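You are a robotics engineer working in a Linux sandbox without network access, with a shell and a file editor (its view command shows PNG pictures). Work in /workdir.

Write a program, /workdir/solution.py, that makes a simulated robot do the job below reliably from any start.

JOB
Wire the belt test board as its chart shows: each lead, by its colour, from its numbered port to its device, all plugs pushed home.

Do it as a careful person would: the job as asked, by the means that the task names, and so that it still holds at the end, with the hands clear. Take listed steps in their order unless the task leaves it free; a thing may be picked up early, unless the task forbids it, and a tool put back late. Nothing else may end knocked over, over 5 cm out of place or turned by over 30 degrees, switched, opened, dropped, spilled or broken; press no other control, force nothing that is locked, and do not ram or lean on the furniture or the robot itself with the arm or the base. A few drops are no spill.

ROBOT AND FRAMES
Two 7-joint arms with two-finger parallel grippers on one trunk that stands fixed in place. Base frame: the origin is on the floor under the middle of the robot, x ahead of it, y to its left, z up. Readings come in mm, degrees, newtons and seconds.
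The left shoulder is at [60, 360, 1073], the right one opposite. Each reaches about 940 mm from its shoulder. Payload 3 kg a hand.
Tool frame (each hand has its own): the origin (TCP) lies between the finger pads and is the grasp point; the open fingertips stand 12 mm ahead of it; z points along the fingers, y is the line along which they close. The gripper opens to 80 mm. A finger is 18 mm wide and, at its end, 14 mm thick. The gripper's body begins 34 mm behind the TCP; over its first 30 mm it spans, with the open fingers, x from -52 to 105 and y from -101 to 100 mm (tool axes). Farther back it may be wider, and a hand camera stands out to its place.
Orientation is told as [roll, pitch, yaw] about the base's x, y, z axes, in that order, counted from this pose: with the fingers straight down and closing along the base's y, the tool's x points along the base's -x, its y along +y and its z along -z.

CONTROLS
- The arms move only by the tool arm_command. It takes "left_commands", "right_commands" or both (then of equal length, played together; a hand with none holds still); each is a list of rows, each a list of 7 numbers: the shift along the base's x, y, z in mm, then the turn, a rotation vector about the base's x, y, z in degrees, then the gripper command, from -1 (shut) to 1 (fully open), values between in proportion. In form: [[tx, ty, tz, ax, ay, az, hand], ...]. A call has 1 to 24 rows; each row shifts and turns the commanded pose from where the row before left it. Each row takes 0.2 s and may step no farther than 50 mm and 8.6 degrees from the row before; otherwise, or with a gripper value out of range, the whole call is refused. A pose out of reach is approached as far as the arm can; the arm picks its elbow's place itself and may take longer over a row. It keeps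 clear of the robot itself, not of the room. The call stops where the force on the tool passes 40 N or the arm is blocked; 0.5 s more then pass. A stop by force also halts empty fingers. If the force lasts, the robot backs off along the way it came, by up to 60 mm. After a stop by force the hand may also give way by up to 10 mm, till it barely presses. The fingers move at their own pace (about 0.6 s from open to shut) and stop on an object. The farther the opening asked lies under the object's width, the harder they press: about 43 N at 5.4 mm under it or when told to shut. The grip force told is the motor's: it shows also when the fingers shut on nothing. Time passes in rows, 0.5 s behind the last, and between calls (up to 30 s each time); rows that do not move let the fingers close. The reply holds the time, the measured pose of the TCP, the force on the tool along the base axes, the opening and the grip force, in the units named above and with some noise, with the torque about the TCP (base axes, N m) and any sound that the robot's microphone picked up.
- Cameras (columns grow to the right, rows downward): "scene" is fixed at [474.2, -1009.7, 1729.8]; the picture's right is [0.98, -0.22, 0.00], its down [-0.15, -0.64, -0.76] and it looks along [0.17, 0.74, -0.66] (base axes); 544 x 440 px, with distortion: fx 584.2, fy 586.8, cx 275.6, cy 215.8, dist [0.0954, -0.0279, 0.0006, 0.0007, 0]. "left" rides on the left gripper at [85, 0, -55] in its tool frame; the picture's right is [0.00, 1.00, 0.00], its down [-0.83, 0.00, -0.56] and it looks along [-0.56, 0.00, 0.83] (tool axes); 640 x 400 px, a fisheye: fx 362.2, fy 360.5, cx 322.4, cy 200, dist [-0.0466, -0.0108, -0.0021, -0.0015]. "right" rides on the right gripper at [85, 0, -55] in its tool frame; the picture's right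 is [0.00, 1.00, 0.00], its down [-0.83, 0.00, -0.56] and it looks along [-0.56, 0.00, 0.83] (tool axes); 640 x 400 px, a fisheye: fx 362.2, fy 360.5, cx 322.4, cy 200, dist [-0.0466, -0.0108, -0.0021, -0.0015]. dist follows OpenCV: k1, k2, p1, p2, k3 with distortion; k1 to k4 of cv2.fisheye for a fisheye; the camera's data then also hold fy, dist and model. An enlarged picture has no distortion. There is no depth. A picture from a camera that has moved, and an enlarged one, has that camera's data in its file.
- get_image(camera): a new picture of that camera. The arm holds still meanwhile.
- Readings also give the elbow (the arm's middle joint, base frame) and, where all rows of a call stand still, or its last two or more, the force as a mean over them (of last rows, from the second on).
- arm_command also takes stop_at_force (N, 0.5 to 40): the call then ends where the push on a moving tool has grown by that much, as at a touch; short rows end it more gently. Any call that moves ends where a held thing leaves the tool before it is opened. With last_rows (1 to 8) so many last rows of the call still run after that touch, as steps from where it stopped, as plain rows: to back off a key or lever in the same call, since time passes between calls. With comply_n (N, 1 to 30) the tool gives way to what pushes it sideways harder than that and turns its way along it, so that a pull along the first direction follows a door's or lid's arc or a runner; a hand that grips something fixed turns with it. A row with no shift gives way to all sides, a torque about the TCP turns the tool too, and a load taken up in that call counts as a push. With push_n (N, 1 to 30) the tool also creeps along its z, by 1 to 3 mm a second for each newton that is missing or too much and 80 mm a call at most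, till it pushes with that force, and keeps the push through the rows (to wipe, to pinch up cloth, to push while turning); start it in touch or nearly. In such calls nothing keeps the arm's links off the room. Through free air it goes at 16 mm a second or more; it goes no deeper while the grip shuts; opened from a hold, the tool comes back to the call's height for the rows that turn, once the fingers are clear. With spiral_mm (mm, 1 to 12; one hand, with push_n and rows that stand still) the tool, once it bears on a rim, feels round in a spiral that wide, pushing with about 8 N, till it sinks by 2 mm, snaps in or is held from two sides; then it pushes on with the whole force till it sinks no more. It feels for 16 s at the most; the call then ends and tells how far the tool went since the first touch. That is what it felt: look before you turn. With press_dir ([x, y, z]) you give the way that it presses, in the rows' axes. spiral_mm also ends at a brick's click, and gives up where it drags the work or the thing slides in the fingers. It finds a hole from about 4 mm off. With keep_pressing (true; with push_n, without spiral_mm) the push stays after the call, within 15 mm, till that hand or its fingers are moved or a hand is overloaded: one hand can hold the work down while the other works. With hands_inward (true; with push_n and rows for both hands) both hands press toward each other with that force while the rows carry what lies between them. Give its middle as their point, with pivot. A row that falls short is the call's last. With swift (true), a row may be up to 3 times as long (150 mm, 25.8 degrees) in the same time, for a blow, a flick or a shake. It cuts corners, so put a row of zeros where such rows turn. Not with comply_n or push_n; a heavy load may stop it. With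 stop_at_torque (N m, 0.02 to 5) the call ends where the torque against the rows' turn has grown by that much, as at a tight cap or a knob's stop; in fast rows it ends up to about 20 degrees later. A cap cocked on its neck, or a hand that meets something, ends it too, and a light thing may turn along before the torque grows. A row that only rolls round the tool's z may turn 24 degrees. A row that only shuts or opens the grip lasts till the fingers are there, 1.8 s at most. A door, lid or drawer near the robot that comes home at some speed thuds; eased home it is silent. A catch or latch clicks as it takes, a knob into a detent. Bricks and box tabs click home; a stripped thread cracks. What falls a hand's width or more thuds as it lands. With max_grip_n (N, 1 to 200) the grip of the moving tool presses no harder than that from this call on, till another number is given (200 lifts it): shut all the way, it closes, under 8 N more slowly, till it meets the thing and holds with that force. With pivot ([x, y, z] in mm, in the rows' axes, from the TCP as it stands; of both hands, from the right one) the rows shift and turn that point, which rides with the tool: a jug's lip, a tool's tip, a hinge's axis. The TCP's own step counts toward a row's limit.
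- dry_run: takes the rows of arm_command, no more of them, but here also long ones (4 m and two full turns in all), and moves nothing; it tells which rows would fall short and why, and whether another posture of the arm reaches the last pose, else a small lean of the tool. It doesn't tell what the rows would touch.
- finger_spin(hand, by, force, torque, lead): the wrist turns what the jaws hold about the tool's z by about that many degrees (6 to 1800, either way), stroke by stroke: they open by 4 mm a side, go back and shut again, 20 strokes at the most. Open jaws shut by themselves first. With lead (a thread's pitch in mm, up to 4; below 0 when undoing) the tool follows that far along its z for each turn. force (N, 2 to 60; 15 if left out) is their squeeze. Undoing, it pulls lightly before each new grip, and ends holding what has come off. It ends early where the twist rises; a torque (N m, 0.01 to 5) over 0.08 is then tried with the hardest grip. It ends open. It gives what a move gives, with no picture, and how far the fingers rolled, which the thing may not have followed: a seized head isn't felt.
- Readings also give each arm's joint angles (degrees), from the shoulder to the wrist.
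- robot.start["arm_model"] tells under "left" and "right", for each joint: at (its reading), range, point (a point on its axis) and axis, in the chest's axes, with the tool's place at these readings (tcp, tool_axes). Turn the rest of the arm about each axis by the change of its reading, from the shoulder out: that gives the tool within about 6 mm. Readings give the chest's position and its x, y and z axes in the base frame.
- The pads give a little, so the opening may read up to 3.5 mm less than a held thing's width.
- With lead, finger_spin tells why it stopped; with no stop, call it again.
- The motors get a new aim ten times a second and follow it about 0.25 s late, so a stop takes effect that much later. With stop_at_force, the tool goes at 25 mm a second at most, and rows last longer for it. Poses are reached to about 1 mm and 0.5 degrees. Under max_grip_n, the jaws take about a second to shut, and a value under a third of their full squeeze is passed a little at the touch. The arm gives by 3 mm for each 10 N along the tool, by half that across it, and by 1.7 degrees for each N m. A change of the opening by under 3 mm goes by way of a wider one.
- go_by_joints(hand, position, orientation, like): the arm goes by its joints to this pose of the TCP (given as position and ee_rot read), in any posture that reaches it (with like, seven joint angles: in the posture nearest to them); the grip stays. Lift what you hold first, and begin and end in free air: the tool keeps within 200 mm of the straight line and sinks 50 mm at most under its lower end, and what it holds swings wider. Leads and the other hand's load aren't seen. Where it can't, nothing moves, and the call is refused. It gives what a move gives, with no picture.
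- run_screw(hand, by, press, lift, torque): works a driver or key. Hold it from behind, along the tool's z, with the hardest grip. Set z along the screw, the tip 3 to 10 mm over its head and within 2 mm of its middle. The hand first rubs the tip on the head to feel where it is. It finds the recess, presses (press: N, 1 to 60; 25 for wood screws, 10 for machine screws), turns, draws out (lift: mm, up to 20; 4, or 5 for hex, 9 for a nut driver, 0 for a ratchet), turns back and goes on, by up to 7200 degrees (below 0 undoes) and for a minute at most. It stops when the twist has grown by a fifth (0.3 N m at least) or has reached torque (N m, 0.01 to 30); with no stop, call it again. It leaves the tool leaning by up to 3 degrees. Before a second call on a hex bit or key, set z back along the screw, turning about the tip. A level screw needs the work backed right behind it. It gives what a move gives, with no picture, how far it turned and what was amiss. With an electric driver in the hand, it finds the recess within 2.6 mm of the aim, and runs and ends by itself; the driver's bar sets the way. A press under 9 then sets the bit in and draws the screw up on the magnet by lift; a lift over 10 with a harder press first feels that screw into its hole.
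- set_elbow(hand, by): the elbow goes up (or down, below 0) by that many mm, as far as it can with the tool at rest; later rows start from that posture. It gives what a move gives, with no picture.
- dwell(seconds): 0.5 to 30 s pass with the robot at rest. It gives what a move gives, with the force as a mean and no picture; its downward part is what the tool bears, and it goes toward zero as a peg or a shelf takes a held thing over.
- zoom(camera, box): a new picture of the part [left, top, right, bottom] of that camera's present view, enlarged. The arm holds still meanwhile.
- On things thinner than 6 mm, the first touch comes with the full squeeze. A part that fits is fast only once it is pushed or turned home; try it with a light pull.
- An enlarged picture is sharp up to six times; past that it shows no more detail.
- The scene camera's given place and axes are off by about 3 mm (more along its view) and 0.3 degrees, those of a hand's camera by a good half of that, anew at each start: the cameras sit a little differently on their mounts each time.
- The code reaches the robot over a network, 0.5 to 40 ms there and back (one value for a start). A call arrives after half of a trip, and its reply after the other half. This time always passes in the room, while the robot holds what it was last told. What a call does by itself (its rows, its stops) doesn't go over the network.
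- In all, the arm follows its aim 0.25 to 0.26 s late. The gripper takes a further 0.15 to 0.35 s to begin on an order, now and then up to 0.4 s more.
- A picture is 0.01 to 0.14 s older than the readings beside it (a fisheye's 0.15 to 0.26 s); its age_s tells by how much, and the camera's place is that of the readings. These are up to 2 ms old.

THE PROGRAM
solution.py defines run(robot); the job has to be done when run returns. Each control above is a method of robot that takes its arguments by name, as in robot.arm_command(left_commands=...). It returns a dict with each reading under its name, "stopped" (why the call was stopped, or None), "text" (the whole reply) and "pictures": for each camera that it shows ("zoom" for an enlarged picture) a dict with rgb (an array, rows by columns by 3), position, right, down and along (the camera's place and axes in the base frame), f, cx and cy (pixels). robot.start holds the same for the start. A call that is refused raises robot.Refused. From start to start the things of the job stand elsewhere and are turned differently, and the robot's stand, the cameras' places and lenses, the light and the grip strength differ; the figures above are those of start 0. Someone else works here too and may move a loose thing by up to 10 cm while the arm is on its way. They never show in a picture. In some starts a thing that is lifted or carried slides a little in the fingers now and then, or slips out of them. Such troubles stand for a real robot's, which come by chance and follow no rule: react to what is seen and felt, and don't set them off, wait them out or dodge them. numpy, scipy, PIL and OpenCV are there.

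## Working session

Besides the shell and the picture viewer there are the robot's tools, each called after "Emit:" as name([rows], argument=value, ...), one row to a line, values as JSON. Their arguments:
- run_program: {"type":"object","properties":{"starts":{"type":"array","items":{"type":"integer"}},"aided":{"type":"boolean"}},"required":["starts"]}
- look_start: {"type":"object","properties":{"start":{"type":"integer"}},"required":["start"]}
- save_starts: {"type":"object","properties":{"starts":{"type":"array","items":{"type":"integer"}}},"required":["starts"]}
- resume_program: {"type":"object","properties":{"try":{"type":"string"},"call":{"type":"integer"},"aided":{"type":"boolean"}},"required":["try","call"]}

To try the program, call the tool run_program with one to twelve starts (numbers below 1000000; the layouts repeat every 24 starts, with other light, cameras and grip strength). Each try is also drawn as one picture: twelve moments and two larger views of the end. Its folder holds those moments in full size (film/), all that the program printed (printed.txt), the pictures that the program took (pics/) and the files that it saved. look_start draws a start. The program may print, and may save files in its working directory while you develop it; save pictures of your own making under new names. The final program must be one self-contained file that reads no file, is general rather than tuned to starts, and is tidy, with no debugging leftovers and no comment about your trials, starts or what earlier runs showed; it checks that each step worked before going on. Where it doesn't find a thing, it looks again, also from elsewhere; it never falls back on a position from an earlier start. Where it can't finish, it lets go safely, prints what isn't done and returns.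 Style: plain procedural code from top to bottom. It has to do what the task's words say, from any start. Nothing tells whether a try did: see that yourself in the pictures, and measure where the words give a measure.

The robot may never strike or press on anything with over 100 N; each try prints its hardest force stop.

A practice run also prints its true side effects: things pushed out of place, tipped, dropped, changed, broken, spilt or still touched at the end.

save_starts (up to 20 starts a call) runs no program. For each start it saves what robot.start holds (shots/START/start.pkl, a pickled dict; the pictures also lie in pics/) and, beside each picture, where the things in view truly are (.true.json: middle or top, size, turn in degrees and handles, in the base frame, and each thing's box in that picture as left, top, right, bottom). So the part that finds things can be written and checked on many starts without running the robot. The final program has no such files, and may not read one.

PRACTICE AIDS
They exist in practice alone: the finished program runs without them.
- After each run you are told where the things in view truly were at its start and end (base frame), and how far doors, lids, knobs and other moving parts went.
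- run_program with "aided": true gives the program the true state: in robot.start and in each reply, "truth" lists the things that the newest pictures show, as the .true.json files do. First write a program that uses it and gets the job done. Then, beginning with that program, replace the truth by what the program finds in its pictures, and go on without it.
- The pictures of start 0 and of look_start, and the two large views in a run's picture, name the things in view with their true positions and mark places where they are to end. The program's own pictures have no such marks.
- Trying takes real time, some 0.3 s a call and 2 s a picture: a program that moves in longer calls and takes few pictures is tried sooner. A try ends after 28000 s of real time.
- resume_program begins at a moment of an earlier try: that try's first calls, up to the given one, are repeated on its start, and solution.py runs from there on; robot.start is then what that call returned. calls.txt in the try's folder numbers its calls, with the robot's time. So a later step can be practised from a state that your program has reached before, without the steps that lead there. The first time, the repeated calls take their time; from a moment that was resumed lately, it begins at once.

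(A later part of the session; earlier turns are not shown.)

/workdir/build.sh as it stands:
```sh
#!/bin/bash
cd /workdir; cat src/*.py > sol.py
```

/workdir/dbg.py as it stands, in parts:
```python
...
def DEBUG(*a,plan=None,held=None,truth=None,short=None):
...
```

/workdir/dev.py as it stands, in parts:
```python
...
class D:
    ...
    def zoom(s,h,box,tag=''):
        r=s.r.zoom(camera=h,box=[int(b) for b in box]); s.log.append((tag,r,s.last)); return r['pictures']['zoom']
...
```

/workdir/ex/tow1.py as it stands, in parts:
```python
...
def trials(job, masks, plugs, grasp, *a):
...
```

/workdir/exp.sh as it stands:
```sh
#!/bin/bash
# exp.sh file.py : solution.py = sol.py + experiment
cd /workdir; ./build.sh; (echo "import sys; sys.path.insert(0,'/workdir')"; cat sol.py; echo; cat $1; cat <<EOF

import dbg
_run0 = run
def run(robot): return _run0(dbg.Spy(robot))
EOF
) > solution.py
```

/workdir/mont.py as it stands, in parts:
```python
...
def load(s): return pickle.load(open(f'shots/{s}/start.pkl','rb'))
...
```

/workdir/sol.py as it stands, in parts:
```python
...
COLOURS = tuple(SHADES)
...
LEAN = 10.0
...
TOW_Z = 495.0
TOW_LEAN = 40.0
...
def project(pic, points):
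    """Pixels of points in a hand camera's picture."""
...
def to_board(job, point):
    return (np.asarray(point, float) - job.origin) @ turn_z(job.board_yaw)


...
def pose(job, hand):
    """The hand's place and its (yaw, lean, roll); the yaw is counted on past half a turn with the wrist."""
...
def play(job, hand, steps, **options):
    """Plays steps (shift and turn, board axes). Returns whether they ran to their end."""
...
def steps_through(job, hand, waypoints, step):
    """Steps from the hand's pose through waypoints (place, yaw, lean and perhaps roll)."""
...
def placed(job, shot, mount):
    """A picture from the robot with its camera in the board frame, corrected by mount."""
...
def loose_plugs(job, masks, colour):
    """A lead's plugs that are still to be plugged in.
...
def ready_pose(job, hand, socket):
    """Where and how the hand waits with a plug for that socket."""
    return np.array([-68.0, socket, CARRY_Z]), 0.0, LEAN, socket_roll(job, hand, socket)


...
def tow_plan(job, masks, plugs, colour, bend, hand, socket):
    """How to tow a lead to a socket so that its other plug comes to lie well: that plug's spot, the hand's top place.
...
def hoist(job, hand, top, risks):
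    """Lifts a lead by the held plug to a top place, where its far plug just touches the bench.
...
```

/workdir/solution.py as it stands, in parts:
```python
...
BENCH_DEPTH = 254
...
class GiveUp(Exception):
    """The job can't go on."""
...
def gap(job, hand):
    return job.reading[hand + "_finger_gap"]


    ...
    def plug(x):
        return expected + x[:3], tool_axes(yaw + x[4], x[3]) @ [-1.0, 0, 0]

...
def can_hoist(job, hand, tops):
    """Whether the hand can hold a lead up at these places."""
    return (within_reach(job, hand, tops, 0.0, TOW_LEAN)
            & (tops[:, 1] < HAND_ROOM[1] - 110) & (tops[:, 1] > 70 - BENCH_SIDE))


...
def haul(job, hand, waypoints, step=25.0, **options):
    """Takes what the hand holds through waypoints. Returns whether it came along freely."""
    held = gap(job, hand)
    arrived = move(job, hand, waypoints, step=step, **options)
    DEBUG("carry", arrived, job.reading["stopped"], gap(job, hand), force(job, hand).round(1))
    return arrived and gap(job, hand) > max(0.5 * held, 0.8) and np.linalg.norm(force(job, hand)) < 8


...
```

View /workdir/runs/042_start121/watch.png

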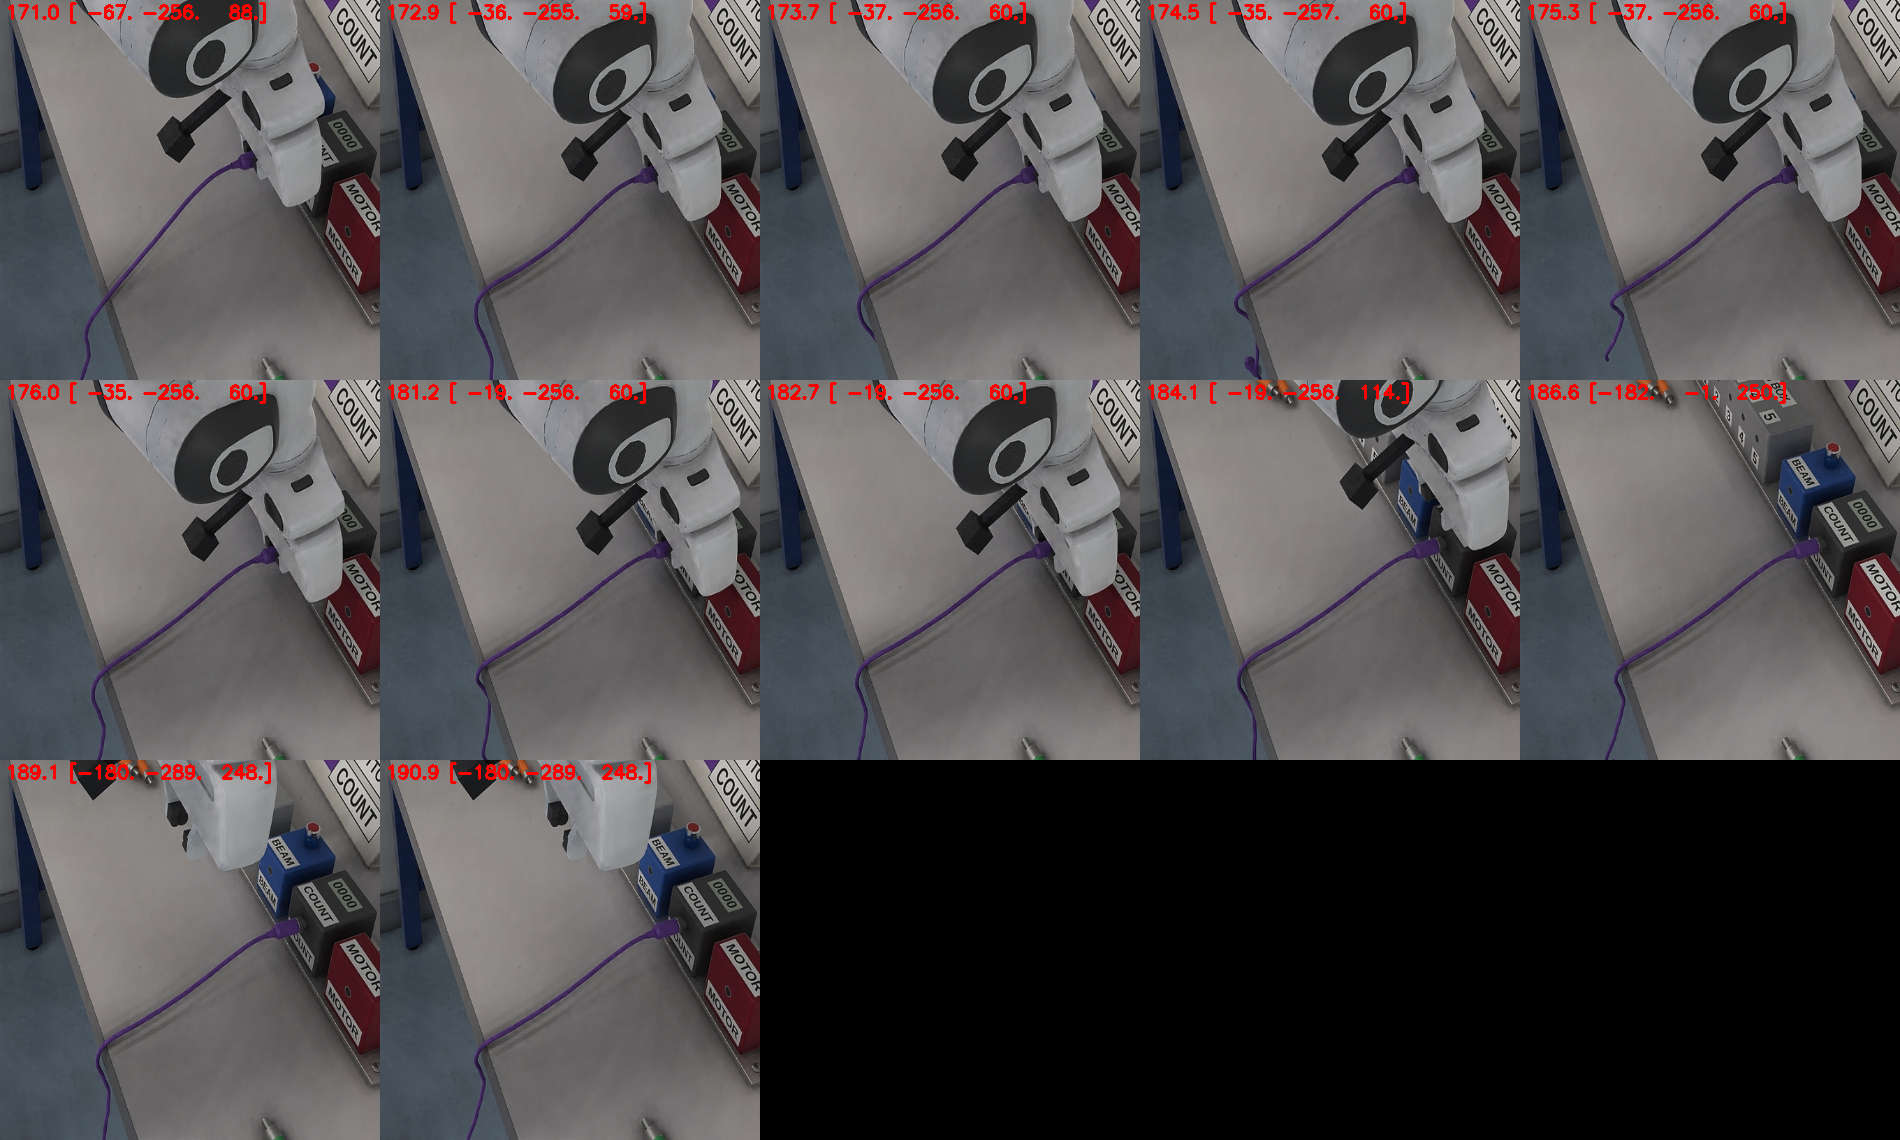

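```bash
cd /workdir && cat > ex/common.py <<'EOF'
import time
def far_plug(job, colour):
    out = job.robot.get_image(camera="scene"); t = out.get('truth')
    t = t.get('things', t) if isinstance(t, dict) else t
    if isinstance(t, dict): t = [x for v in t.values() for x in (v.get('things', []) if isinstance(v, dict) else v)]
    P = [to_board(job, x['centre']) for x in t if x['name'].startswith(colour) and 'plug' in x['name']]
    return out['t'], (min(P, key=lambda p: p[2]).round().astype(int).tolist() if P else None)
EOF
cat ex/common.py > ex/watch.py; cat >> ex/watch.py <<'EOF'
def run(robot):
    job, masks = dbg.load('/workdir/runs/039_start121/closer03.pkl')
    job.robot = robot; job.reading = robot.start; job.grip['right'] = -1.0
    plugs = [p for c in COLOURS for p in loose_plugs(job, masks, c)]
    hand, socket = 'right', -255.0
    plan = tow_plan(job, masks, plugs, 'purple', 1, hand, socket)
    hoist(job, hand, plan.top, plan.risks)
    print(plan.top)
    for _ in range(30):
        print(*far_plug(job, 'purple')); time.sleep(0.15)
EOF
./exp.sh ex/watch.py
```

```text
(no output)
```

Emit:
resume_program(try="039_start121", call=88, aided=true)

```text
start 121: the program crashed; ended at 161 s after 3 calls; force stops 0; side effects: wi purple lead a is still touched; picture: runs/043_start121/film.png
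truly, at the start (base frame, mm): yellow lead middle [626.0, 355.0, 743.0]; yellow plug middle [687.0, 225.0, 747.0], turned 35.0 degrees; yellow plug middle [726.0, 252.0, 747.0], turned -146.0 degrees; green lead middle [571.0, -326.0, 743.0]; green plug middle [559.0, -183.0, 747.0], turned 19.0 degrees; green plug middle [607.0, -187.0, 747.0], turned -4.0 degrees; orange lead middle [704.0, 236.0, 745.0]; orange plug middle [678.0, 97.0, 747.0], turned 0.0 degrees; orange plug middle [726.0, 96.0, 747.0], turned 180.0 degrees; blue lead middle [746.0, -360.0, 743.0]; blue plug middle [679.0, -243.0, 747.0], turned -146.0 degrees; blue plug middle [719.0, -217.0, 747.0], turned -149.0 degrees; purple lead middle [656.0, 87.0, 743.0]; purple plug middle [641.0, -44.0, 747.0], turned -14.0 degrees; purple plug middle [687.0, -56.0, 747.0], turned 165.0 degrees
truly, at the end (base frame, mm): yellow lead middle [626.0, 355.0, 743.0]; yellow plug middle [687.0, 225.0, 747.0], turned 35.0 degrees; yellow plug middle [726.0, 252.0, 747.0], turned -146.0 degrees; green plug middle [589.0, -431.0, 748.0], turned -1.0 degrees; green plug middle [659.0, -428.0, 748.0], turned -177.0 degrees; orange lead middle [704.0, 236.0, 745.0]; orange plug middle [678.0, 97.0, 747.0], turned 0.0 degrees; orange plug middle [726.0, 96.0, 747.0], turned 180.0 degrees; blue lead middle [743.0, -640.0, 743.0]; blue plug middle [779.0, -497.0, 748.0], turned -166.0 degrees; purple lead middle [634.0, 110.0, 1010.0]; purple plug middle [697.0, 133.0, 1229.0], turned 160.0 degrees; purple plug middle [633.0, 124.0, 765.0], turned -176.0 degrees
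[-95.  131.1 495. ]
Traceback (most recent call last):
  File "solution.py", line 1588, in run
    def run(robot): return _run0(dbg.Spy(robot))
                           ~~~~~^^^^^^^^^^^^^^^^
  File "solution.py", line 1584, in run
    print(*far_plug(job, 'purple')); time.sleep(0.15)
           ~~~~~~~~^^^^^^^^^^^^^^^
  File "solution.py", line 1574, in far_plug
    return out['t'], (min(P, key=lambda p: p[2]).round().astype(int).tolist() if P else None)
           ~~~^^^^^
KeyError: 't'
```

```bash
cd /workdir && sed -i "s/return out\['t'\], /return round(time.process_time(), 2), /" ex/common.py ex/watch.py && ./exp.sh ex/watch.py
```

```text
(no output)
```

Emit:
resume_program(try="039_start121", call=88, aided=true)

```text
start 121: the program ran to its end; ended at 166 s after 32 calls; force stops 0; side effects: wi purple lead a is still touched; picture: runs/044_start121/film.png
truly, at the start (base frame, mm): yellow lead middle [626.0, 355.0, 743.0]; yellow plug middle [687.0, 225.0, 747.0], turned 35.0 degrees; yellow plug middle [726.0, 252.0, 747.0], turned -146.0 degrees; green lead middle [571.0, -326.0, 743.0]; green plug middle [559.0, -183.0, 747.0], turned 19.0 degrees; green plug middle [607.0, -187.0, 747.0], turned -4.0 degrees; orange lead middle [704.0, 236.0, 745.0]; orange plug middle [678.0, 97.0, 747.0], turned 0.0 degrees; orange plug middle [726.0, 96.0, 747.0], turned 180.0 degrees; blue lead middle [746.0, -360.0, 743.0]; blue plug middle [679.0, -243.0, 747.0], turned -146.0 degrees; blue plug middle [719.0, -217.0, 747.0], turned -149.0 degrees; purple lead middle [656.0, 87.0, 743.0]; purple plug middle [641.0, -44.0, 747.0], turned -14.0 degrees; purple plug middle [687.0, -56.0, 747.0], turned 165.0 degrees
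truly, at the end (base frame, mm): yellow lead middle [626.0, 355.0, 743.0]; yellow plug middle [687.0, 225.0, 747.0], turned 35.0 degrees; yellow plug middle [726.0, 252.0, 747.0], turned -146.0 degrees; green plug middle [589.0, -431.0, 748.0], turned -1.0 degrees; green plug middle [659.0, -428.0, 748.0], turned -177.0 degrees; orange lead middle [704.0, 236.0, 745.0]; orange plug middle [678.0, 97.0, 747.0], turned 0.0 degrees; orange plug middle [726.0, 96.0, 747.0], turned 180.0 degrees; blue lead middle [743.0, -640.0, 743.0]; blue plug middle [779.0, -497.0, 748.0], turned -166.0 degrees; purple lead middle [640.0, 113.0, 1007.0]; purple plug middle [698.0, 133.0, 1229.0], turned 161.0 degrees; purple plug middle [654.0, 136.0, 765.0], turned 169.0 degrees
[-95.  131.1 495. ]
1.64 [-131, 135, 26]
1.65 [-131, 135, 26]
1.66 [-131, 135, 26]
1.67 [-131, 135, 26]
1.68 [-131, 135, 26]
1.69 [-131, 135, 26]
1.7 [-131, 135, 26]
1.71 [-131, 135, 26]
1.72 [-131, 135, 26]
1.73 [-131, 135, 26]
1.74 [-131, 135, 26]
1.75 [-131, 135, 26]
1.76 [-131, 135, 26]
1.77 [-131, 135, 26]
1.78 [-131, 135, 26]
1.79 [-131, 135, 26]
1.81 [-131, 135, 26]
1.82 [-131, 135, 26]
1.83 [-131, 135, 26]
1.84 [-131, 135, 26]
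1.85 [-131, 135, 26]
1.86 [-131, 135, 26]
1.87 [-131, 135, 26]
1.88 [-131, 135, 26]
1.9 [-131, 135, 26]
1.91 [-131, 135, 26]
1.92 [-131, 135, 26]
1.93 [-131, 135, 26]
1.94 [-131, 135, 26]
1.95 [-131, 135, 26]
```

```bash
cd /workdir && cat > ex/common.py <<'EOF'
import time, pickle
SN = []
def snap(job, tag, y):
    pic = placed(job, pickle.load(open('/workdir/shots/1/start.pkl', 'rb'))['pictures']['scene'], np.zeros(6))
    c = project(pic, np.array([-170.0, y, 110.0]))
    z = job.robot.zoom(camera='scene', box=[int(c[0]-100), int(c[1]-100), int(c[0]+100), int(c[1]+100)])['pictures']['zoom']['rgb']
    im = cv2.resize(z[..., ::-1], (320, 320), interpolation=cv2.INTER_AREA); cv2.putText(im, tag, (3, 14), 0, .45, (0, 0, 255), 1); SN.append(im)
def sheet(n, name='watch.png'):
    S = SN + [0 * SN[0]] * (-len(SN) % n)
    cv2.imwrite(name, np.vstack([np.hstack(S[i:i + n]) for i in range(0, len(S), n)]))
def truth_of(job, colour):
    out = job.robot.get_image(camera="scene"); t = out.get('truth')
    t = t.get('things', t) if isinstance(t, dict) else t
    if isinstance(t, dict): t = [x for v in t.values() for x in (v.get('things', []) if isinstance(v, dict) else v)]
    P = [to_board(job, x['centre']) for x in t if x['name'].startswith(colour) and 'plug' in x['name']]
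    L = [to_board(job, x['centre']).round().astype(int).tolist() for x in t if x['name'].startswith(colour) and 'lead' in x['name']]
    return (min(P, key=lambda p: p[2]).round().astype(int).tolist() if P else None), L[:1]
EOF
cat ex/common.py > ex/watch.py; cat >> ex/watch.py <<'EOF'
def run(robot):
    job, masks = dbg.load('/workdir/runs/039_start121/closer03.pkl')
    job.robot = robot; job.reading = robot.start; job.grip['right'] = -1.0
    plugs = [p for c in COLOURS for p in loose_plugs(job, masks, c)]
    hand, socket = 'right', -255.0
    plan = tow_plan(job, masks, plugs, 'purple', 1, hand, socket)
    hoist(job, hand, plan.top, plan.risks)
    x, span = plan.top[0] + 15, plan.top[1] - socket
    fall = [(np.array([x, socket + 0.89 * span, TOW_Z - 40]), 0.0, TOW_LEAN),
            (np.array([x, socket + 0.23 * span, TOW_Z - 12 - 0.6 * abs(span)]), 0.0, (TOW_LEAN + LEAN) / 2),
            ready_pose(job, hand, socket)]
    steps = steps_through(job, hand, fall, 20.0)
    print(len(steps))
    snap(job, 'top', socket + 190)
    for part in np.split(np.array(steps), [16, 20, 24, 27]):
        play(job, hand, part)
        snap(job, str(pose(job, hand)[0].round()), socket + 190)
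    sheet(6)
EOF
./exp.sh ex/watch.py
```

```text
(no output)
```

Emit:
resume_program(try="039_start121", call=88)

```text
start 121: the program ran to its end; ended at 170 s after 13 calls; force stops 0; side effects: wi purple lead a is still touched; picture: runs/045_start121/film.png
truly, at the start (base frame, mm): yellow lead middle [626.0, 355.0, 743.0]; yellow plug middle [687.0, 225.0, 747.0], turned 35.0 degrees; yellow plug middle [726.0, 252.0, 747.0], turned -146.0 degrees; green lead middle [571.0, -326.0, 743.0]; green plug middle [559.0, -183.0, 747.0], turned 19.0 degrees; green plug middle [607.0, -187.0, 747.0], turned -4.0 degrees; orange lead middle [704.0, 236.0, 745.0]; orange plug middle [678.0, 97.0, 747.0], turned 0.0 degrees; orange plug middle [726.0, 96.0, 747.0], turned 180.0 degrees; blue lead middle [746.0, -360.0, 743.0]; blue plug middle [679.0, -243.0, 747.0], turned -146.0 degrees; blue plug middle [719.0, -217.0, 747.0], turned -149.0 degrees; purple lead middle [656.0, 87.0, 743.0]; purple plug middle [641.0, -44.0, 747.0], turned -14.0 degrees; purple plug middle [687.0, -56.0, 747.0], turned 165.0 degrees
truly, at the end (base frame, mm): yellow lead middle [626.0, 355.0, 743.0]; yellow plug middle [687.0, 225.0, 747.0], turned 35.0 degrees; yellow plug middle [726.0, 252.0, 747.0], turned -146.0 degrees; green lead middle [632.0, -570.0, 743.0]; green plug middle [589.0, -431.0, 748.0], turned -1.0 degrees; green plug middle [659.0, -428.0, 748.0], turned -177.0 degrees; orange lead middle [704.0, 236.0, 745.0]; orange plug middle [678.0, 97.0, 747.0], turned 0.0 degrees; orange plug middle [726.0, 96.0, 747.0], turned 180.0 degrees; blue lead middle [743.0, -640.0, 743.0]; blue plug middle [685.0, -508.0, 748.0], turned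 -168.0 degrees; blue plug middle [779.0, -497.0, 748.0], turned -166.0 degrees; purple lead middle [559.0, -270.0, 686.0]; purple plug middle [720.0, -254.0, 821.0], turned 89.0 degrees; purple plug middle [540.0, -310.0, 461.0], turned 85.0 degrees; wiring chart middle [1071.0, 24.0, 873.0], turned -98.0 degrees
30
```

View /workdir/runs/045_start121/watch.png

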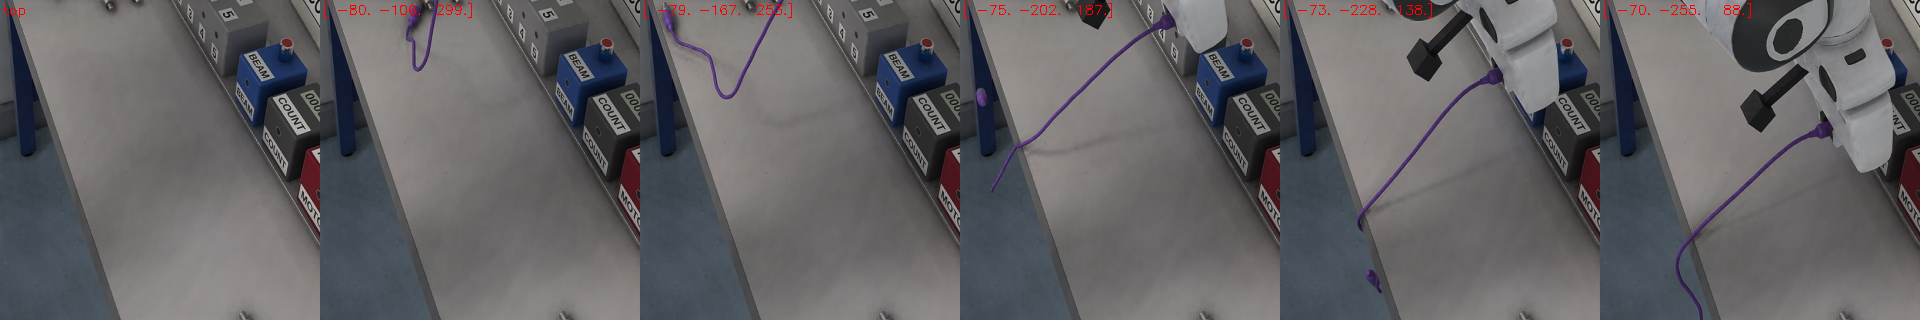

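```bash
cd /workdir && ls runs/*/trials.txt; cat runs/*/trials.txt | wc -l; cat runs/*/trials.txt | head -3; python3 - <<'EOF'
import json,glob,collections,numpy as np
R=[json.loads(l) for f in glob.glob('/workdir/runs/*/trials.txt') for l in open(f)]
R=[r for r in R if 'psi' in r]
def res(r):
    P=[p for n,p in r['end'] if n=='plug']
    far=[p for p in P if p[2]<40]
    if not far: return None
    return far[0]
for key in ('psi','lam','k','xb','xm','step','Z','S'):
    G=collections.defaultdict(list)
    for r in R:
        if r['side']==r['chir'] and key in r: G[r[key]].append(res(r))
    print(key,{k:(len(v),sum(p is None or p[2]<-5 for p in v),np.round(np.std([p[0] for p in v if p and p[2]>-5]))) for k,v in sorted(G.items())})
EOF
```

```text
runs/020_start4/trials.txt
runs/021_start0/trials.txt
runs/021_start10/trials.txt
runs/021_start12/trials.txt
runs/021_start13/trials.txt
runs/021_start2/trials.txt
runs/021_start4/trials.txt
runs/021_start5/trials.txt
runs/021_start7/trials.txt
181
{"n": 0, "ok": true, "gap": 13.7, "hand": "right", "chir": 1, "side": 1, "socket": -270, "S": 420.0, "psi": 65.0, "lam": 30.0, "k": 0.6, "xb": -170.0, "xm": -190.0, "step": 12.0, "Z": 500.0, "top": [5.0, -32.0, -75.0], "b0": [["lead", [-221.0, 159.0, 230.0]], ["plug", [-157.0, 79.0, 419.0]], ["plug", [-160.0, 126.0, 20.0]]], "end": [["lead", [-189.0, -49.0, 55.0]], ["plug", [-39.0, -51.0, 157.0]], ["plug", [-161.0, 102.0, 8.0]]]}
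{"n": 1, "ok": true, "gap": 13.7, "hand": "right", "chir": 1, "side": 1, "socket": -270, "S": 420.0, "psi": 0.0, "lam": 10.0, "k": 1.0, "xb": -130.0, "xm": -140.0, "step": 12.0, "Z": 540.0, "top": [6.0, -52.0, -102.0], "b0": null, "end": [["lead", [-196.0, -74.0, 72.0]], ["plug", [-85.0, -122.0, 200.0]], ["plug", [-145.0, 108.0, 8.0]]]}
{"n": 2, "ok": true, "gap": 13.6, "hand": "right", "chir": 1, "side": -1, "socket": 70, "S": 360.0, "psi": 65.0, "lam": 10.0, "k": 0.8, "xb": -130.0, "xm": -140.0, "step": 12.0, "Z": 540.0, "top": [-1.0, 1.0, -1.0], "b0": null, "end": [["lead", [-112.0, -93.0, 14.0]], ["plug", [-39.0, 71.0, 59.0]], ["plug", [-188.0, -286.0, 7.0]]]}
psi {0.0: (38, 1, np.float64(29.0)), 35.0: (45, 1, np.float64(30.0)), 65.0: (45, 7, np.float64(33.0))}
lam {10.0: (38, 3, np.float64(35.0)), 30.0: (44, 3, np.float64(32.0)), 45.0: (46, 3, np.float64(27.0))}
k {0.6: (48, 2, np.float64(32.0)), 0.8: (46, 2, np.float64(30.0)), 1.0: (34, 5, np.float64(30.0))}
xb {-170.0: (72, 8, np.float64(28.0)), -130.0: (56, 1, np.float64(32.0))}
xm {-190.0: (62, 6, np.float64(32.0)), -140.0: (66, 3, np.float64(30.0))}
step {12.0: (62, 5, np.float64(28.0)), 22.0: (66, 4, np.float64(34.0))}
Z {500.0: (72, 4, np.float64(32.0)), 540.0: (56, 5, np.float64(28.0))}
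S {300.0: (50, 5, np.float64(29.0)), 360.0: (41, 2, np.float64(35.0)), 420.0: (37, 2, np.float64(27.0))}
```

```bash
cd /workdir && cat > ex/tow2_body.py <<'EOF'
import json
def leads_in_way(job, masks, colour): return {}
def lead_cost(job, masks, plugs, colour): return 0 if colour == WANT else 50
def deliver(job, masks, plugs, grasp):
    hand, colour, side = grasp.hand, grasp.plug.colour, grasp.plug.side
    socket = SOCK[hand, side] - job.origin[1] * 0
    rng = np.random.default_rng(int(abs(job.origin[1] * 1000 + grasp.place[0] * 7777)))
    DEBUG("chirality", colour, hand, side, round(job.origin[1]), socket)
    failed = False
    for n in range(NT):
        P = choose(rng, n)
        span = P['span']
        while not can_hoist(job, hand, np.array([[P['xt'], socket + side * 1.17 * span, TOW_Z]]))[0]: span -= 10
        top = np.array([P['xt'], socket + side * 1.17 * span, TOW_Z])
        risks = Record(overhanging=failed, may_snag=False, outside=np.array([-BENCH_DEPTH - 60.0, socket, 130.0]))
        ok = hoist(job, hand, top, risks)
        ok = haul(job, hand, fall_way(job, hand, P, top, socket, side), step=P['step'], rest=5) and ok
        far, lead = truth_of(job, colour)
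        with open('trials.txt', 'a') as f:
            print(json.dumps(dict(P, n=n, ok=bool(ok), col=colour, hand=hand, side=int(side), real_span=span, after=bool(failed), far=far, lead=lead)), file=f)
        failed = bool(lead and lead[0][2] < -5) or bool(far and far[2] < -10)
        if gap(job, hand) < 8: break
    raise GiveUp("done")
SOCK = {('right', 1): -255.0, ('left', 1): 0.0, ('right', -1): -42.0, ('left', -1): 255.0}
EOF
cat > ex/tow2_par.py <<'EOF'
NT = 26
def choose(rng, n):
    base = dict(span=340., xt=-95., xm=-80., lm=25., psi=0., k=0.6, step=20., xr=-68.)
    if n in (0, 12): return base
    c = lambda *a: float(rng.choice(a))
    return dict(base, xm=c(-80, -30), lm=c(25, 45), psi=c(0, 35), k=c(0.45, 0.6, 0.75), step=c(20, 20, 12), xr=c(-68, -48))
def fall_way(job, hand, P, top, socket, side):
    x, span = top[0] + 15, top[1] - socket
    ready = ready_pose(job, hand, socket); ready[0][0] = P['xr']
    return [(np.array([x, socket + 0.89 * span, TOW_Z - 40]), 0.0, TOW_LEAN),
            (np.array([P['xm'], socket + 0.23 * span, TOW_Z - 12 - P['k'] * abs(span)]), -side * P['psi'], P['lm']), ready]
EOF
(cat ex/common.py; echo "WANT='purple'"; cat ex/tow2_par.py ex/tow2_body.py) > ex/tow2.py; ./exp.sh ex/tow2.py; python3 -m py_compile solution.py
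```

```text
(no output)
```

Emit:
run_program(starts=[16,11,1,6,10,5], aided=true)

```text
start 16: the program ran to its end; ended at 657 s after 241 calls; force stops 0; side effects: none; picture: runs/046_start16/film.png
truly, at the start (base frame, mm): yellow lead middle [649.0, 294.0, 743.0]; yellow plug middle [677.0, 154.0, 747.0], turned -162.0 degrees; yellow plug middle [722.0, 171.0, 747.0], turned -160.0 degrees; green lead middle [551.0, -386.0, 742.0]; green plug middle [576.0, -245.0, 747.0], turned -20.0 degrees; green plug middle [621.0, -261.0, 747.0], turned -20.0 degrees; orange lead middle [542.0, 328.0, 741.0]; orange plug middle [597.0, 195.0, 748.0], turned -150.0 degrees; orange plug middle [635.0, 220.0, 747.0], turned -151.0 degrees; blue lead middle [740.0, -379.0, 743.0]; blue plug middle [685.0, -249.0, 747.0], turned -164.0 degrees; blue plug middle [731.0, -235.0, 747.0], turned -164.0 degrees; purple lead middle [656.0, 85.0, 743.0]; purple plug middle [693.0, -51.0, 747.0], turned 20.0 degrees; purple plug middle [738.0, -35.0, 747.0], turned -160.0 degrees
truly, at the end (base frame, mm): yellow lead middle [648.0, 293.0, 743.0]; yellow plug middle [674.0, 150.0, 747.0], turned 17.0 degrees; yellow plug middle [720.0, 170.0, 748.0], turned -164.0 degrees; green lead middle [549.0, -377.0, 743.0]; green plug middle [574.0, -240.0, 747.0], turned -17.0 degrees; green plug middle [590.0, -239.0, 747.0], turned -13.0 degrees; orange lead middle [540.0, 329.0, 740.0]; orange plug middle [597.0, 199.0, 748.0], turned -145.0 degrees; orange plug middle [635.0, 220.0, 748.0], turned -150.0 degrees; blue lead middle [697.0, -380.0, 743.0]; blue plug middle [616.0, -266.0, 748.0], turned -154.0 degrees; blue plug middle [632.0,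 -254.0, 747.0], turned -135.0 degrees; purple lead middle [679.0, -159.0, 751.0]; purple plug middle [660.0, -303.0, 751.0], turned -102.0 degrees; purple plug middle [740.0, 56.0, 748.0], turned -8.0 degrees
Stopped: done
Not done: 2 of the orange lead's plugs.
Not done: 2 of the yellow lead's plugs.
Not done: 2 of the green lead's plugs.
Not done: 2 of the blue lead's plugs.
Not done: 2 of the purple lead's plugs.
end 657.2 turns 1

start 11: the program ran to its end; ended at 617 s after 233 calls; force stops 0; side effects: none; picture: runs/046_start11/film.png
truly, at the start (base frame, mm): yellow lead middle [756.0, 345.0, 743.0]; yellow plug middle [696.0, 218.0, 747.0], turned -22.0 degrees; yellow plug middle [741.0, 200.0, 747.0], turned 158.0 degrees; green lead middle [628.0, -450.0, 743.0]; green plug middle [582.0, -314.0, 747.0], turned 32.0 degrees; green plug middle [629.0, -307.0, 747.0], turned 10.0 degrees; orange lead middle [627.0, 277.0, 743.0]; orange plug middle [575.0, 144.0, 747.0], turned -11.0 degrees; orange plug middle [621.0, 134.0, 747.0], turned 168.0 degrees; blue lead middle [744.0, -366.0, 743.0]; blue plug middle [701.0, -231.0, 747.0], turned -170.0 degrees; blue plug middle [748.0, -222.0, 747.0], turned -170.0 degrees; purple lead middle [705.0, 62.0, 743.0]; purple plug middle [639.0, -66.0, 747.0], turned -17.0 degrees; purple plug middle [685.0, -80.0, 747.0], turned 162.0 degrees
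truly, at the end (base frame, mm): yellow lead middle [756.0, 345.0, 743.0]; yellow plug middle [696.0, 218.0, 747.0], turned -22.0 degrees; yellow plug middle [741.0, 200.0, 747.0], turned 158.0 degrees; green lead middle [628.0, -451.0, 743.0]; green plug middle [582.0, -314.0, 747.0], turned 12.0 degrees; green plug middle [625.0, -308.0, 748.0], turned 12.0 degrees; orange lead middle [638.0, 276.0, 743.0]; orange plug middle [570.0, 151.0, 748.0], turned -8.0 degrees; orange plug middle [656.0, 123.0, 747.0], turned 176.0 degrees; blue lead middle [744.0, -366.0, 743.0]; blue plug middle [701.0, -231.0, 747.0], turned -170.0 degrees; blue plug middle [748.0, -222.0, 747.0], turned -170.0 degrees; purple lead middle [580.0, -152.0, 761.0]; purple plug middle [660.0, -309.0, 750.0], turned -100.0 degrees; purple plug middle [595.0, 78.0, 748.0], turned 180.0 degrees
Stopped: done
Not done: 2 of the orange lead's plugs.
Not done: 2 of the yellow lead's plugs.
Not done: 2 of the green lead's plugs.
Not done: 2 of the blue lead's plugs.
Not done: 2 of the purple lead's plugs.
end 616.9 turns 1

start 1: the program ran to its end; ended at 621 s after 234 calls; force stops 0; side effects: wi green lead a on the floor; wi green lead b on the floor; picture: runs/046_start1/film.png
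truly, at the start (base frame, mm): yellow lead middle [626.0, 355.0, 743.0]; yellow plug middle [687.0, 225.0, 747.0], turned 35.0 degrees; yellow plug middle [726.0, 252.0, 747.0], turned -146.0 degrees; green lead middle [571.0, -326.0, 743.0]; green plug middle [559.0, -183.0, 747.0], turned 19.0 degrees; green plug middle [607.0, -187.0, 747.0], turned -4.0 degrees; orange lead middle [704.0, 236.0, 745.0]; orange plug middle [678.0, 97.0, 747.0], turned 0.0 degrees; orange plug middle [726.0, 96.0, 747.0], turned 180.0 degrees; blue lead middle [746.0, -360.0, 743.0]; blue plug middle [679.0, -243.0, 747.0], turned -146.0 degrees; blue plug middle [719.0, -217.0, 747.0], turned -149.0 degrees; purple lead middle [656.0, 87.0, 743.0]; purple plug middle [641.0, -44.0, 747.0], turned -14.0 degrees; purple plug middle [687.0, -56.0, 747.0], turned 165.0 degrees
truly, at the end (base frame, mm): yellow lead middle [626.0, 355.0, 743.0]; yellow plug middle [687.0, 225.0, 748.0], turned 40.0 degrees; yellow plug middle [726.0, 252.0, 747.0], turned -146.0 degrees; green lead middle [594.0, -129.0, 5.0]; green plug middle [447.0, -74.0, 8.0], turned 76.0 degrees; green plug middle [460.0, -182.0, 8.0], turned -92.0 degrees; orange lead middle [704.0, 236.0, 745.0]; orange plug middle [681.0, 96.0, 748.0], turned 8.0 degrees; orange plug middle [726.0, 96.0, 747.0], turned 180.0 degrees; blue lead middle [746.0, -360.0, 743.0]; blue plug middle [679.0, -243.0, 747.0], turned -146.0 degrees; blue plug middle [719.0, -217.0, 747.0], turned -149.0 degrees; purple lead middle [671.0, -108.0, 754.0]; purple plug middle [654.0, -261.0, 747.0], turned -126.0 degrees; purple plug middle [647.0, 86.0, 748.0], turned 37.0 degrees
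Stopped: done
Not done: 2 of the orange lead's plugs.
Not done: 2 of the yellow lead's plugs.
Not done: 2 of the green lead's plugs.
Not done: 2 of the blue lead's plugs.
Not done: 2 of the purple lead's plugs.
end 621.1 turns 1

start 6: the program ran to its end; ended at 651 s after 240 calls; force stops 0; side effects: none; picture: runs/046_start6/film.png
truly, at the start (base frame, mm): yellow lead middle [727.0, 328.0, 743.0]; yellow plug middle [688.0, 190.0, 747.0], turned -6.0 degrees; yellow plug middle [735.0, 184.0, 747.0], turned 173.0 degrees; green lead middle [621.0, -427.0, 743.0]; green plug middle [592.0, -287.0, 747.0], turned 26.0 degrees; green plug middle [640.0, -285.0, 747.0], turned 3.0 degrees; orange lead middle [596.0, 301.0, 743.0]; orange plug middle [577.0, 159.0, 747.0], turned 3.0 degrees; orange plug middle [625.0, 161.0, 747.0], turned -178.0 degrees; blue lead middle [742.0, -420.0, 743.0]; blue plug middle [684.0, -291.0, 747.0], turned -163.0 degrees; blue plug middle [729.0, -276.0, 747.0], turned -163.0 degrees; purple lead middle [672.0, 35.0, 743.0]; purple plug middle [678.0, -108.0, 747.0], turned 12.0 degrees; purple plug middle [724.0, -98.0, 747.0], turned -169.0 degrees
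truly, at the end (base frame, mm): yellow lead middle [727.0, 328.0, 743.0]; yellow plug middle [688.0, 190.0, 747.0], turned -6.0 degrees; yellow plug middle [735.0, 184.0, 747.0], turned 173.0 degrees; green lead middle [621.0, -427.0, 743.0]; green plug middle [592.0, -287.0, 747.0], turned 26.0 degrees; green plug middle [640.0, -285.0, 747.0], turned 180.0 degrees; orange lead middle [607.0, 302.0, 743.0]; orange plug middle [577.0, 159.0, 747.0], turned -179.0 degrees; orange plug middle [668.0, 165.0, 748.0], turned -172.0 degrees; blue lead middle [742.0, -420.0, 743.0]; blue plug middle [682.0, -291.0, 748.0], turned -162.0 degrees; blue plug middle [729.0, -276.0, 747.0], turned -163.0 degrees; purple lead middle [653.0, -201.0, 750.0]; purple plug middle [709.0, -436.0, 752.0], turned -76.0 degrees; purple plug middle [630.0, 43.0, 748.0], turned -170.0 degrees
Stopped: done
Not done: 2 of the orange lead's plugs.
Not done: 2 of the yellow lead's plugs.
Not done: 2 of the green lead's plugs.
Not done: 2 of the blue lead's plugs.
Not done: 2 of the purple lead's plugs.
end 650.7 turns 1

start 10: the program ran to its end; ended at 672 s after 246 calls; force stops 0; side effects: none; picture: runs/046_start10/film.png
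truly, at the start (base frame, mm): yellow lead middle [742.0, 431.0, 743.0]; yellow plug middle [669.0, 309.0, 747.0], turned 156.0 degrees; yellow plug middle [713.0, 290.0, 747.0], turned 157.0 degrees; green lead middle [633.0, -298.0, 743.0]; green plug middle [569.0, -169.0, 747.0], turned 40.0 degrees; green plug middle [615.0, -155.0, 747.0], turned 17.0 degrees; orange lead middle [576.0, 397.0, 743.0]; orange plug middle [563.0, 254.0, 747.0], turned 5.0 degrees; orange plug middle [611.0, 258.0, 747.0], turned -176.0 degrees; blue lead middle [754.0, -310.0, 745.0]; blue plug middle [690.0, -186.0, 747.0], turned -155.0 degrees; blue plug middle [733.0, -166.0, 747.0], turned 25.0 degrees; purple lead middle [656.0, 198.0, 743.0]; purple plug middle [578.0, 86.0, 747.0], turned -11.0 degrees; purple plug middle [624.0, 76.0, 747.0], turned 168.0 degrees
truly, at the end (base frame, mm): yellow lead middle [742.0, 431.0, 743.0]; yellow plug middle [669.0, 309.0, 748.0], turned -23.0 degrees; yellow plug middle [713.0, 290.0, 747.0], turned 157.0 degrees; green lead middle [655.0, -324.0, 746.0]; green plug middle [506.0, -298.0, 725.0], turned -21.0 degrees; green plug middle [597.0, -179.0, 748.0], turned -144.0 degrees; orange lead middle [576.0, 397.0, 743.0]; orange plug middle [563.0, 254.0, 747.0], turned 5.0 degrees; orange plug middle [611.0, 258.0, 748.0], turned -176.0 degrees; blue lead middle [746.0, -293.0, 744.0]; blue plug middle [688.0, -172.0, 747.0], turned 28.0 degrees; blue plug middle [698.0, -157.0, 747.0], turned 35.0 degrees; purple lead middle [674.0, -133.0, 754.0]; purple plug middle [688.0, -335.0, 748.0], turned -166.0 degrees; purple plug middle [647.0, 17.0, 747.0], turned 112.0 degrees
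Stopped: done
Not done: 2 of the orange lead's plugs.
Not done: 2 of the yellow lead's plugs.
Not done: 2 of the green lead's plugs.
Not done: 2 of the blue lead's plugs.
Not done: 2 of the purple lead's plugs.
end 671.7 turns 1

start 5: the program ran to its end; ended at 649 s after 247 calls; force stops 0; side effects: wi green lead a on the floor; wi green lead b on the floor; picture: runs/046_start5/film.png
truly, at the start (base frame, mm): yellow lead middle [660.0, 402.0, 744.0]; yellow plug middle [674.0, 259.0, 747.0], turned 19.0 degrees; yellow plug middle [723.0, 273.0, 748.0], turned -96.0 degrees; green lead middle [559.0, -317.0, 743.0]; green plug middle [579.0, -175.0, 747.0], turned -18.0 degrees; green plug middle [625.0, -190.0, 747.0], turned -18.0 degrees; orange lead middle [721.0, 319.0, 743.0]; orange plug middle [684.0, 181.0, 747.0], turned 174.0 degrees; orange plug middle [731.0, 176.0, 747.0], turned 174.0 degrees; blue lead middle [700.0, -278.0, 743.0]; blue plug middle [696.0, -135.0, 747.0], turned 172.0 degrees; blue plug middle [743.0, -142.0, 747.0], turned 171.0 degrees; purple lead middle [617.0, 120.0, 743.0]; purple plug middle [635.0, -22.0, 747.0], turned 17.0 degrees; purple plug middle [681.0, -9.0, 747.0], turned -164.0 degrees
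truly, at the end (base frame, mm): yellow lead middle [660.0, 402.0, 744.0]; yellow plug middle [674.0, 259.0, 747.0], turned 19.0 degrees; yellow plug middle [723.0, 273.0, 748.0], turned -96.0 degrees; green lead middle [551.0, -123.0, 5.0]; green plug middle [411.0, -123.0, 7.0], turned 91.0 degrees; green plug middle [411.0, -139.0, 8.0], turned -85.0 degrees; orange lead middle [721.0, 319.0, 743.0]; orange plug middle [684.0, 181.0, 747.0], turned 174.0 degrees; orange plug middle [731.0, 176.0, 747.0], turned 174.0 degrees; blue lead middle [701.0, -277.0, 743.0]; blue plug middle [695.0, -133.0, 748.0], turned 19.0 degrees; blue plug middle [743.0, -142.0, 748.0], turned 168.0 degrees; purple lead middle [544.0, -137.0, 741.0]; purple plug middle [643.0, -312.0, 748.0], turned -146.0 degrees; purple plug middle [663.0, 7.0, 748.0], turned 111.0 degrees
Stopped: done
Not done: 2 of the orange lead's plugs.
Not done: 2 of the yellow lead's plugs.
Not done: 2 of the green lead's plugs.
Not done: 2 of the blue lead's plugs.
Not done: 2 of the purple lead's plugs.
end 649.3 turns 1
```

```bash
cd /workdir && cat > t_tr2.py <<'EOF'
import json,glob,collections,numpy as np,sys
R=[]
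for pre in sys.argv[1].split(','):
  for f in sorted(glob.glob('/workdir/runs/%s_*/trials.txt'%pre)):
    rs=[dict(json.loads(l),run=f.split('/')[-2]) for l in open(f)]
    for r in rs:
        r['fail']=bool(r['lead'] and r['lead'][0][2]<-5) or bool(r['far'] and r['far'][2]<-10)
        r['seen']=bool(r['far'] and r['far'][2]<45)
    print(f.split('/')[-2],rs[0]['col'],rs[0]['hand'],rs[0]['side'],rs[0]['real_span'],''.join('X' if r['fail'] else '?' if not r['seen'] else 'e' if r['far'][0]<-205 else 'b' if r['far'][0]>-100 else '.' for r in rs))
    R+=rs
for key in sys.argv[2].split(','):
    G=collections.defaultdict(list)
    for r in R: G[tuple(r[k] for k in key.split('+'))].append(r)
    for k,v in sorted(G.items()):
        g=[r for r in v if r['seen'] and not r['fail']]
        x=[r['far'][0] for r in g] or [0]
        print(key,k,'n',len(v),'fail',sum(r['fail'] for r in v),'edge',sum(a<-205 for a in x),'board',sum(a>-100 for a in x),'x',np.percentile(x,[10,50,90]).round(),'leadx',np.percentile([r['lead'][0][0] for r in g if r['lead']] or [0],[10,50,90]).round(),'notok',sum(not r['ok'] for r in v))
EOF
python3 t_tr2.py 046 xm,lm,psi,k,step,xr,after,xm+lm,xm+psi
```

```text
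046_start1 purple right 1 340.0 ..........................
046_start10 purple right -1 340.0 ...........bbbbbb.......bb
046_start11 purple right 1 340.0 .................e........
046_start16 purple right 1 340.0 X..........b.....b.....bbb
046_start5 purple right -1 340.0 ..........................
046_start6 purple right 1 340.0 X........e................
xm (-80.0,) n 85 fail 2 edge 2 board 8 x [-174. -141. -101.] leadx [-182. -160. -103.] notok 5
xm (-30.0,) n 71 fail 0 edge 0 board 5 x [-170. -145. -105.] leadx [-164. -143.  -67.] notok 6
lm (25.0,) n 75 fail 2 edge 2 board 9 x [-169. -142.  -95.] leadx [-183. -155.  -93.] notok 6
lm (45.0,) n 81 fail 0 edge 0 board 4 x [-174. -143. -107.] leadx [-172. -146.  -67.] notok 5
psi (0.0,) n 78 fail 2 edge 0 board 5 x [-174. -145. -110.] leadx [-178. -154.  -82.] notok 5
psi (35.0,) n 78 fail 0 edge 2 board 8 x [-171. -141. -100.] leadx [-178. -146.  -81.] notok 6
k (0.45,) n 40 fail 0 edge 0 board 5 x [-171. -138.  -97.] leadx [-185. -146.  -86.] notok 4
k (0.6,) n 62 fail 2 edge 1 board 4 x [-171. -150. -112.] leadx [-175. -152. -108.] notok 4
k (0.75,) n 54 fail 0 edge 1 board 4 x [-178. -144. -102.] leadx [-179. -150.  -67.] notok 3
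step (12.0,) n 51 fail 0 edge 2 board 4 x [-169. -138. -101.] leadx [-180. -154.  -68.] notok 3
step (20.0,) n 105 fail 2 edge 0 board 9 x [-174. -146. -104.] leadx [-176. -150.  -92.] notok 8
xr (-68.0,) n 82 fail 2 edge 1 board 6 x [-171. -144. -105.] leadx [-179. -156.  -77.] notok 0
xr (-48.0,) n 74 fail 0 edge 1 board 7 x [-174. -141. -102.] leadx [-175. -146.  -96.] notok 11
after (False,) n 154 fail 2 edge 2 board 13 x [-172. -142. -101.] leadx [-179. -150.  -79.] notok 11
after (True,) n 2 fail 0 edge 0 board 0 x [-174. -160. -146.] leadx [-152. -144. -135.] notok 0
xm+lm (-80.0, 25.0) n 46 fail 2 edge 2 board 6 x [-168. -142.  -94.] leadx [-186. -168. -110.] notok 3
xm+lm (-80.0, 45.0) n 39 fail 0 edge 0 board 2 x [-176. -140. -117.] leadx [-176. -155.  -99.] notok 2
xm+lm (-30.0, 25.0) n 29 fail 0 edge 0 board 3 x [-170. -144. -106.] leadx [-165. -148.  -77.] notok 3
xm+lm (-30.0, 45.0) n 42 fail 0 edge 0 board 2 x [-170. -146. -106.] leadx [-161. -138.  -62.] notok 3
xm+psi (-80.0, 0.0) n 42 fail 2 edge 0 board 3 x [-172. -143. -114.] leadx [-180. -166. -122.] notok 3
xm+psi (-80.0, 35.0) n 43 fail 0 edge 2 board 5 x [-178. -140.  -98.] leadx [-182. -153.  -96.] notok 2
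xm+psi (-30.0, 0.0) n 36 fail 0 edge 0 board 2 x [-174. -146. -110.] leadx [-162. -144.  -66.] notok 2
xm+psi (-30.0, 35.0) n 35 fail 0 edge 0 board 3 x [-168. -143. -105.] leadx [-163. -137.  -70.] notok 4
```

```bash
cd /workdir && grep -h -E "STOP|HARD|carry False|short" runs/046_*/log.txt | cut -c1-200 | head -14; grep -c '"ok": false' runs/046_*/trials.txt; ls -l --time-style=+%T runs/046_*/plan01.png runs/046_*/trials.txt | awk '{print $6,$7}'; grep -h "^carry" runs/046_start16/log.txt | awk '{print $4}' | uniq | tr '\n' ' '; ls -l --time-style=+%T runs/040_*/solution.py runs/040_*/printed.txt | awk '{print $6,$7}' | sort | tr '\n' ' '
```

```text
carry False None 14.1 [-0.4 -1.1 -0.4]
carry False None 14.0 [ 0.5 -0.  -0.1]
carry False None 13.7 [-0.7 -0.1 -0.1]
carry False None 13.7 [-0.2 -0.1 -0.7]
short 305.6 [481.7, 377.3, 1002.0] [739.0, -2.2, 848.8] right hand out of reach, approached as far as the arm can: row 1 (row 1: joint 1 at its end (1 is at the shoulder); short by 1.0 mm and 3.0 degr
carry False None 13.7 [-0.2  0.   0.8]
short 463.8 [481.8, 377.1, 1002.0] [737.5, -1.5, 851.1] right hand out of reach, approached as far as the arm can: row 7 (row 7: joint 1 at its end (1 is at the shoulder); short by 6.0 mm and 1.0 degr
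carry False None 13.6 [-0.  -0.3  0. ]
carry False None 13.6 [0.9 0.6 0.1]
carry False None 13.6 [ 0.5 -0.5 -0.3]
short 574.4 [481.7, 377.1, 1002.0] [738.3, -5.6, 851.0] right hand out of reach, approached as far as the arm can: row 7 (row 7: joint 1 at its end (1 is at the shoulder); short by 6.0 mm and 0.0 degr
carry False None 13.6 [ 0.9 -0.  -1. ]
carry False None 13.0 [-0.4  0.   0.2]
carry False None 14.2 [ 0.2  0.  -0.1]
runs/046_start1/trials.txt:0
runs/046_start10/trials.txt:9
runs/046_start11/trials.txt:0
runs/046_start16/trials.txt:0
runs/046_start5/trials.txt:2
runs/046_start6/trials.txt:0
13:15:54 runs/046_start1/plan01.png
13:37:12 runs/046_start1/trials.txt
13:16:00 runs/046_start10/plan01.png
13:42:01 runs/046_start10/trials.txt
13:15:32 runs/046_start11/plan01.png
13:36:26 runs/046_start11/trials.txt
13:15:33 runs/046_start16/plan01.png
13:39:15 runs/046_start16/trials.txt
13:15:31 runs/046_start5/plan01.png
13:39:27 runs/046_start5/trials.txt
13:15:33 runs/046_start6/plan01.png
13:37:48 runs/046_start6/trials.txt
14.2 14.1 13.6 13.5 12:04:55 runs/040_start126/solution.py 12:04:58 runs/040_start125/solution.py 12:04:58 runs/040_start135/solution.py 12:04:59 runs/040_start134/solution.py 12:05:33 runs/040_start127/solution.py 12:05:34 runs/040_start143/solution.py 12:05:35 runs/040_start128/solution.py 12:05:35 runs/040_start139/solution.py 12:06:17 runs/040_start130/solution.py 12:06:18 runs/040_start122/solution.py 12:06:18 runs/040_start136/solution.py 12:06:20 runs/040_start132/solution.py 12:36:00 runs/040_start127/printed.txt 12:37:11 runs/040_start122/printed.txt 12:39:31 runs/040_start134/printed.txt 12:39:34 runs/040_start139/printed.txt 12:39:59 runs/040_start128/printed.txt 12:42:16 runs/040_start132/printed.txt 12:43:41 runs/040_start143/printed.txt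 12:46:17 runs/040_start126/printed.txt 12:50:19 runs/040_start125/printed.txt 12:50:37 runs/040_start135/printed.txt 12:54:21 runs/040_start130/printed.txt 12:57:43 runs/040_start136/printed.txt 
```

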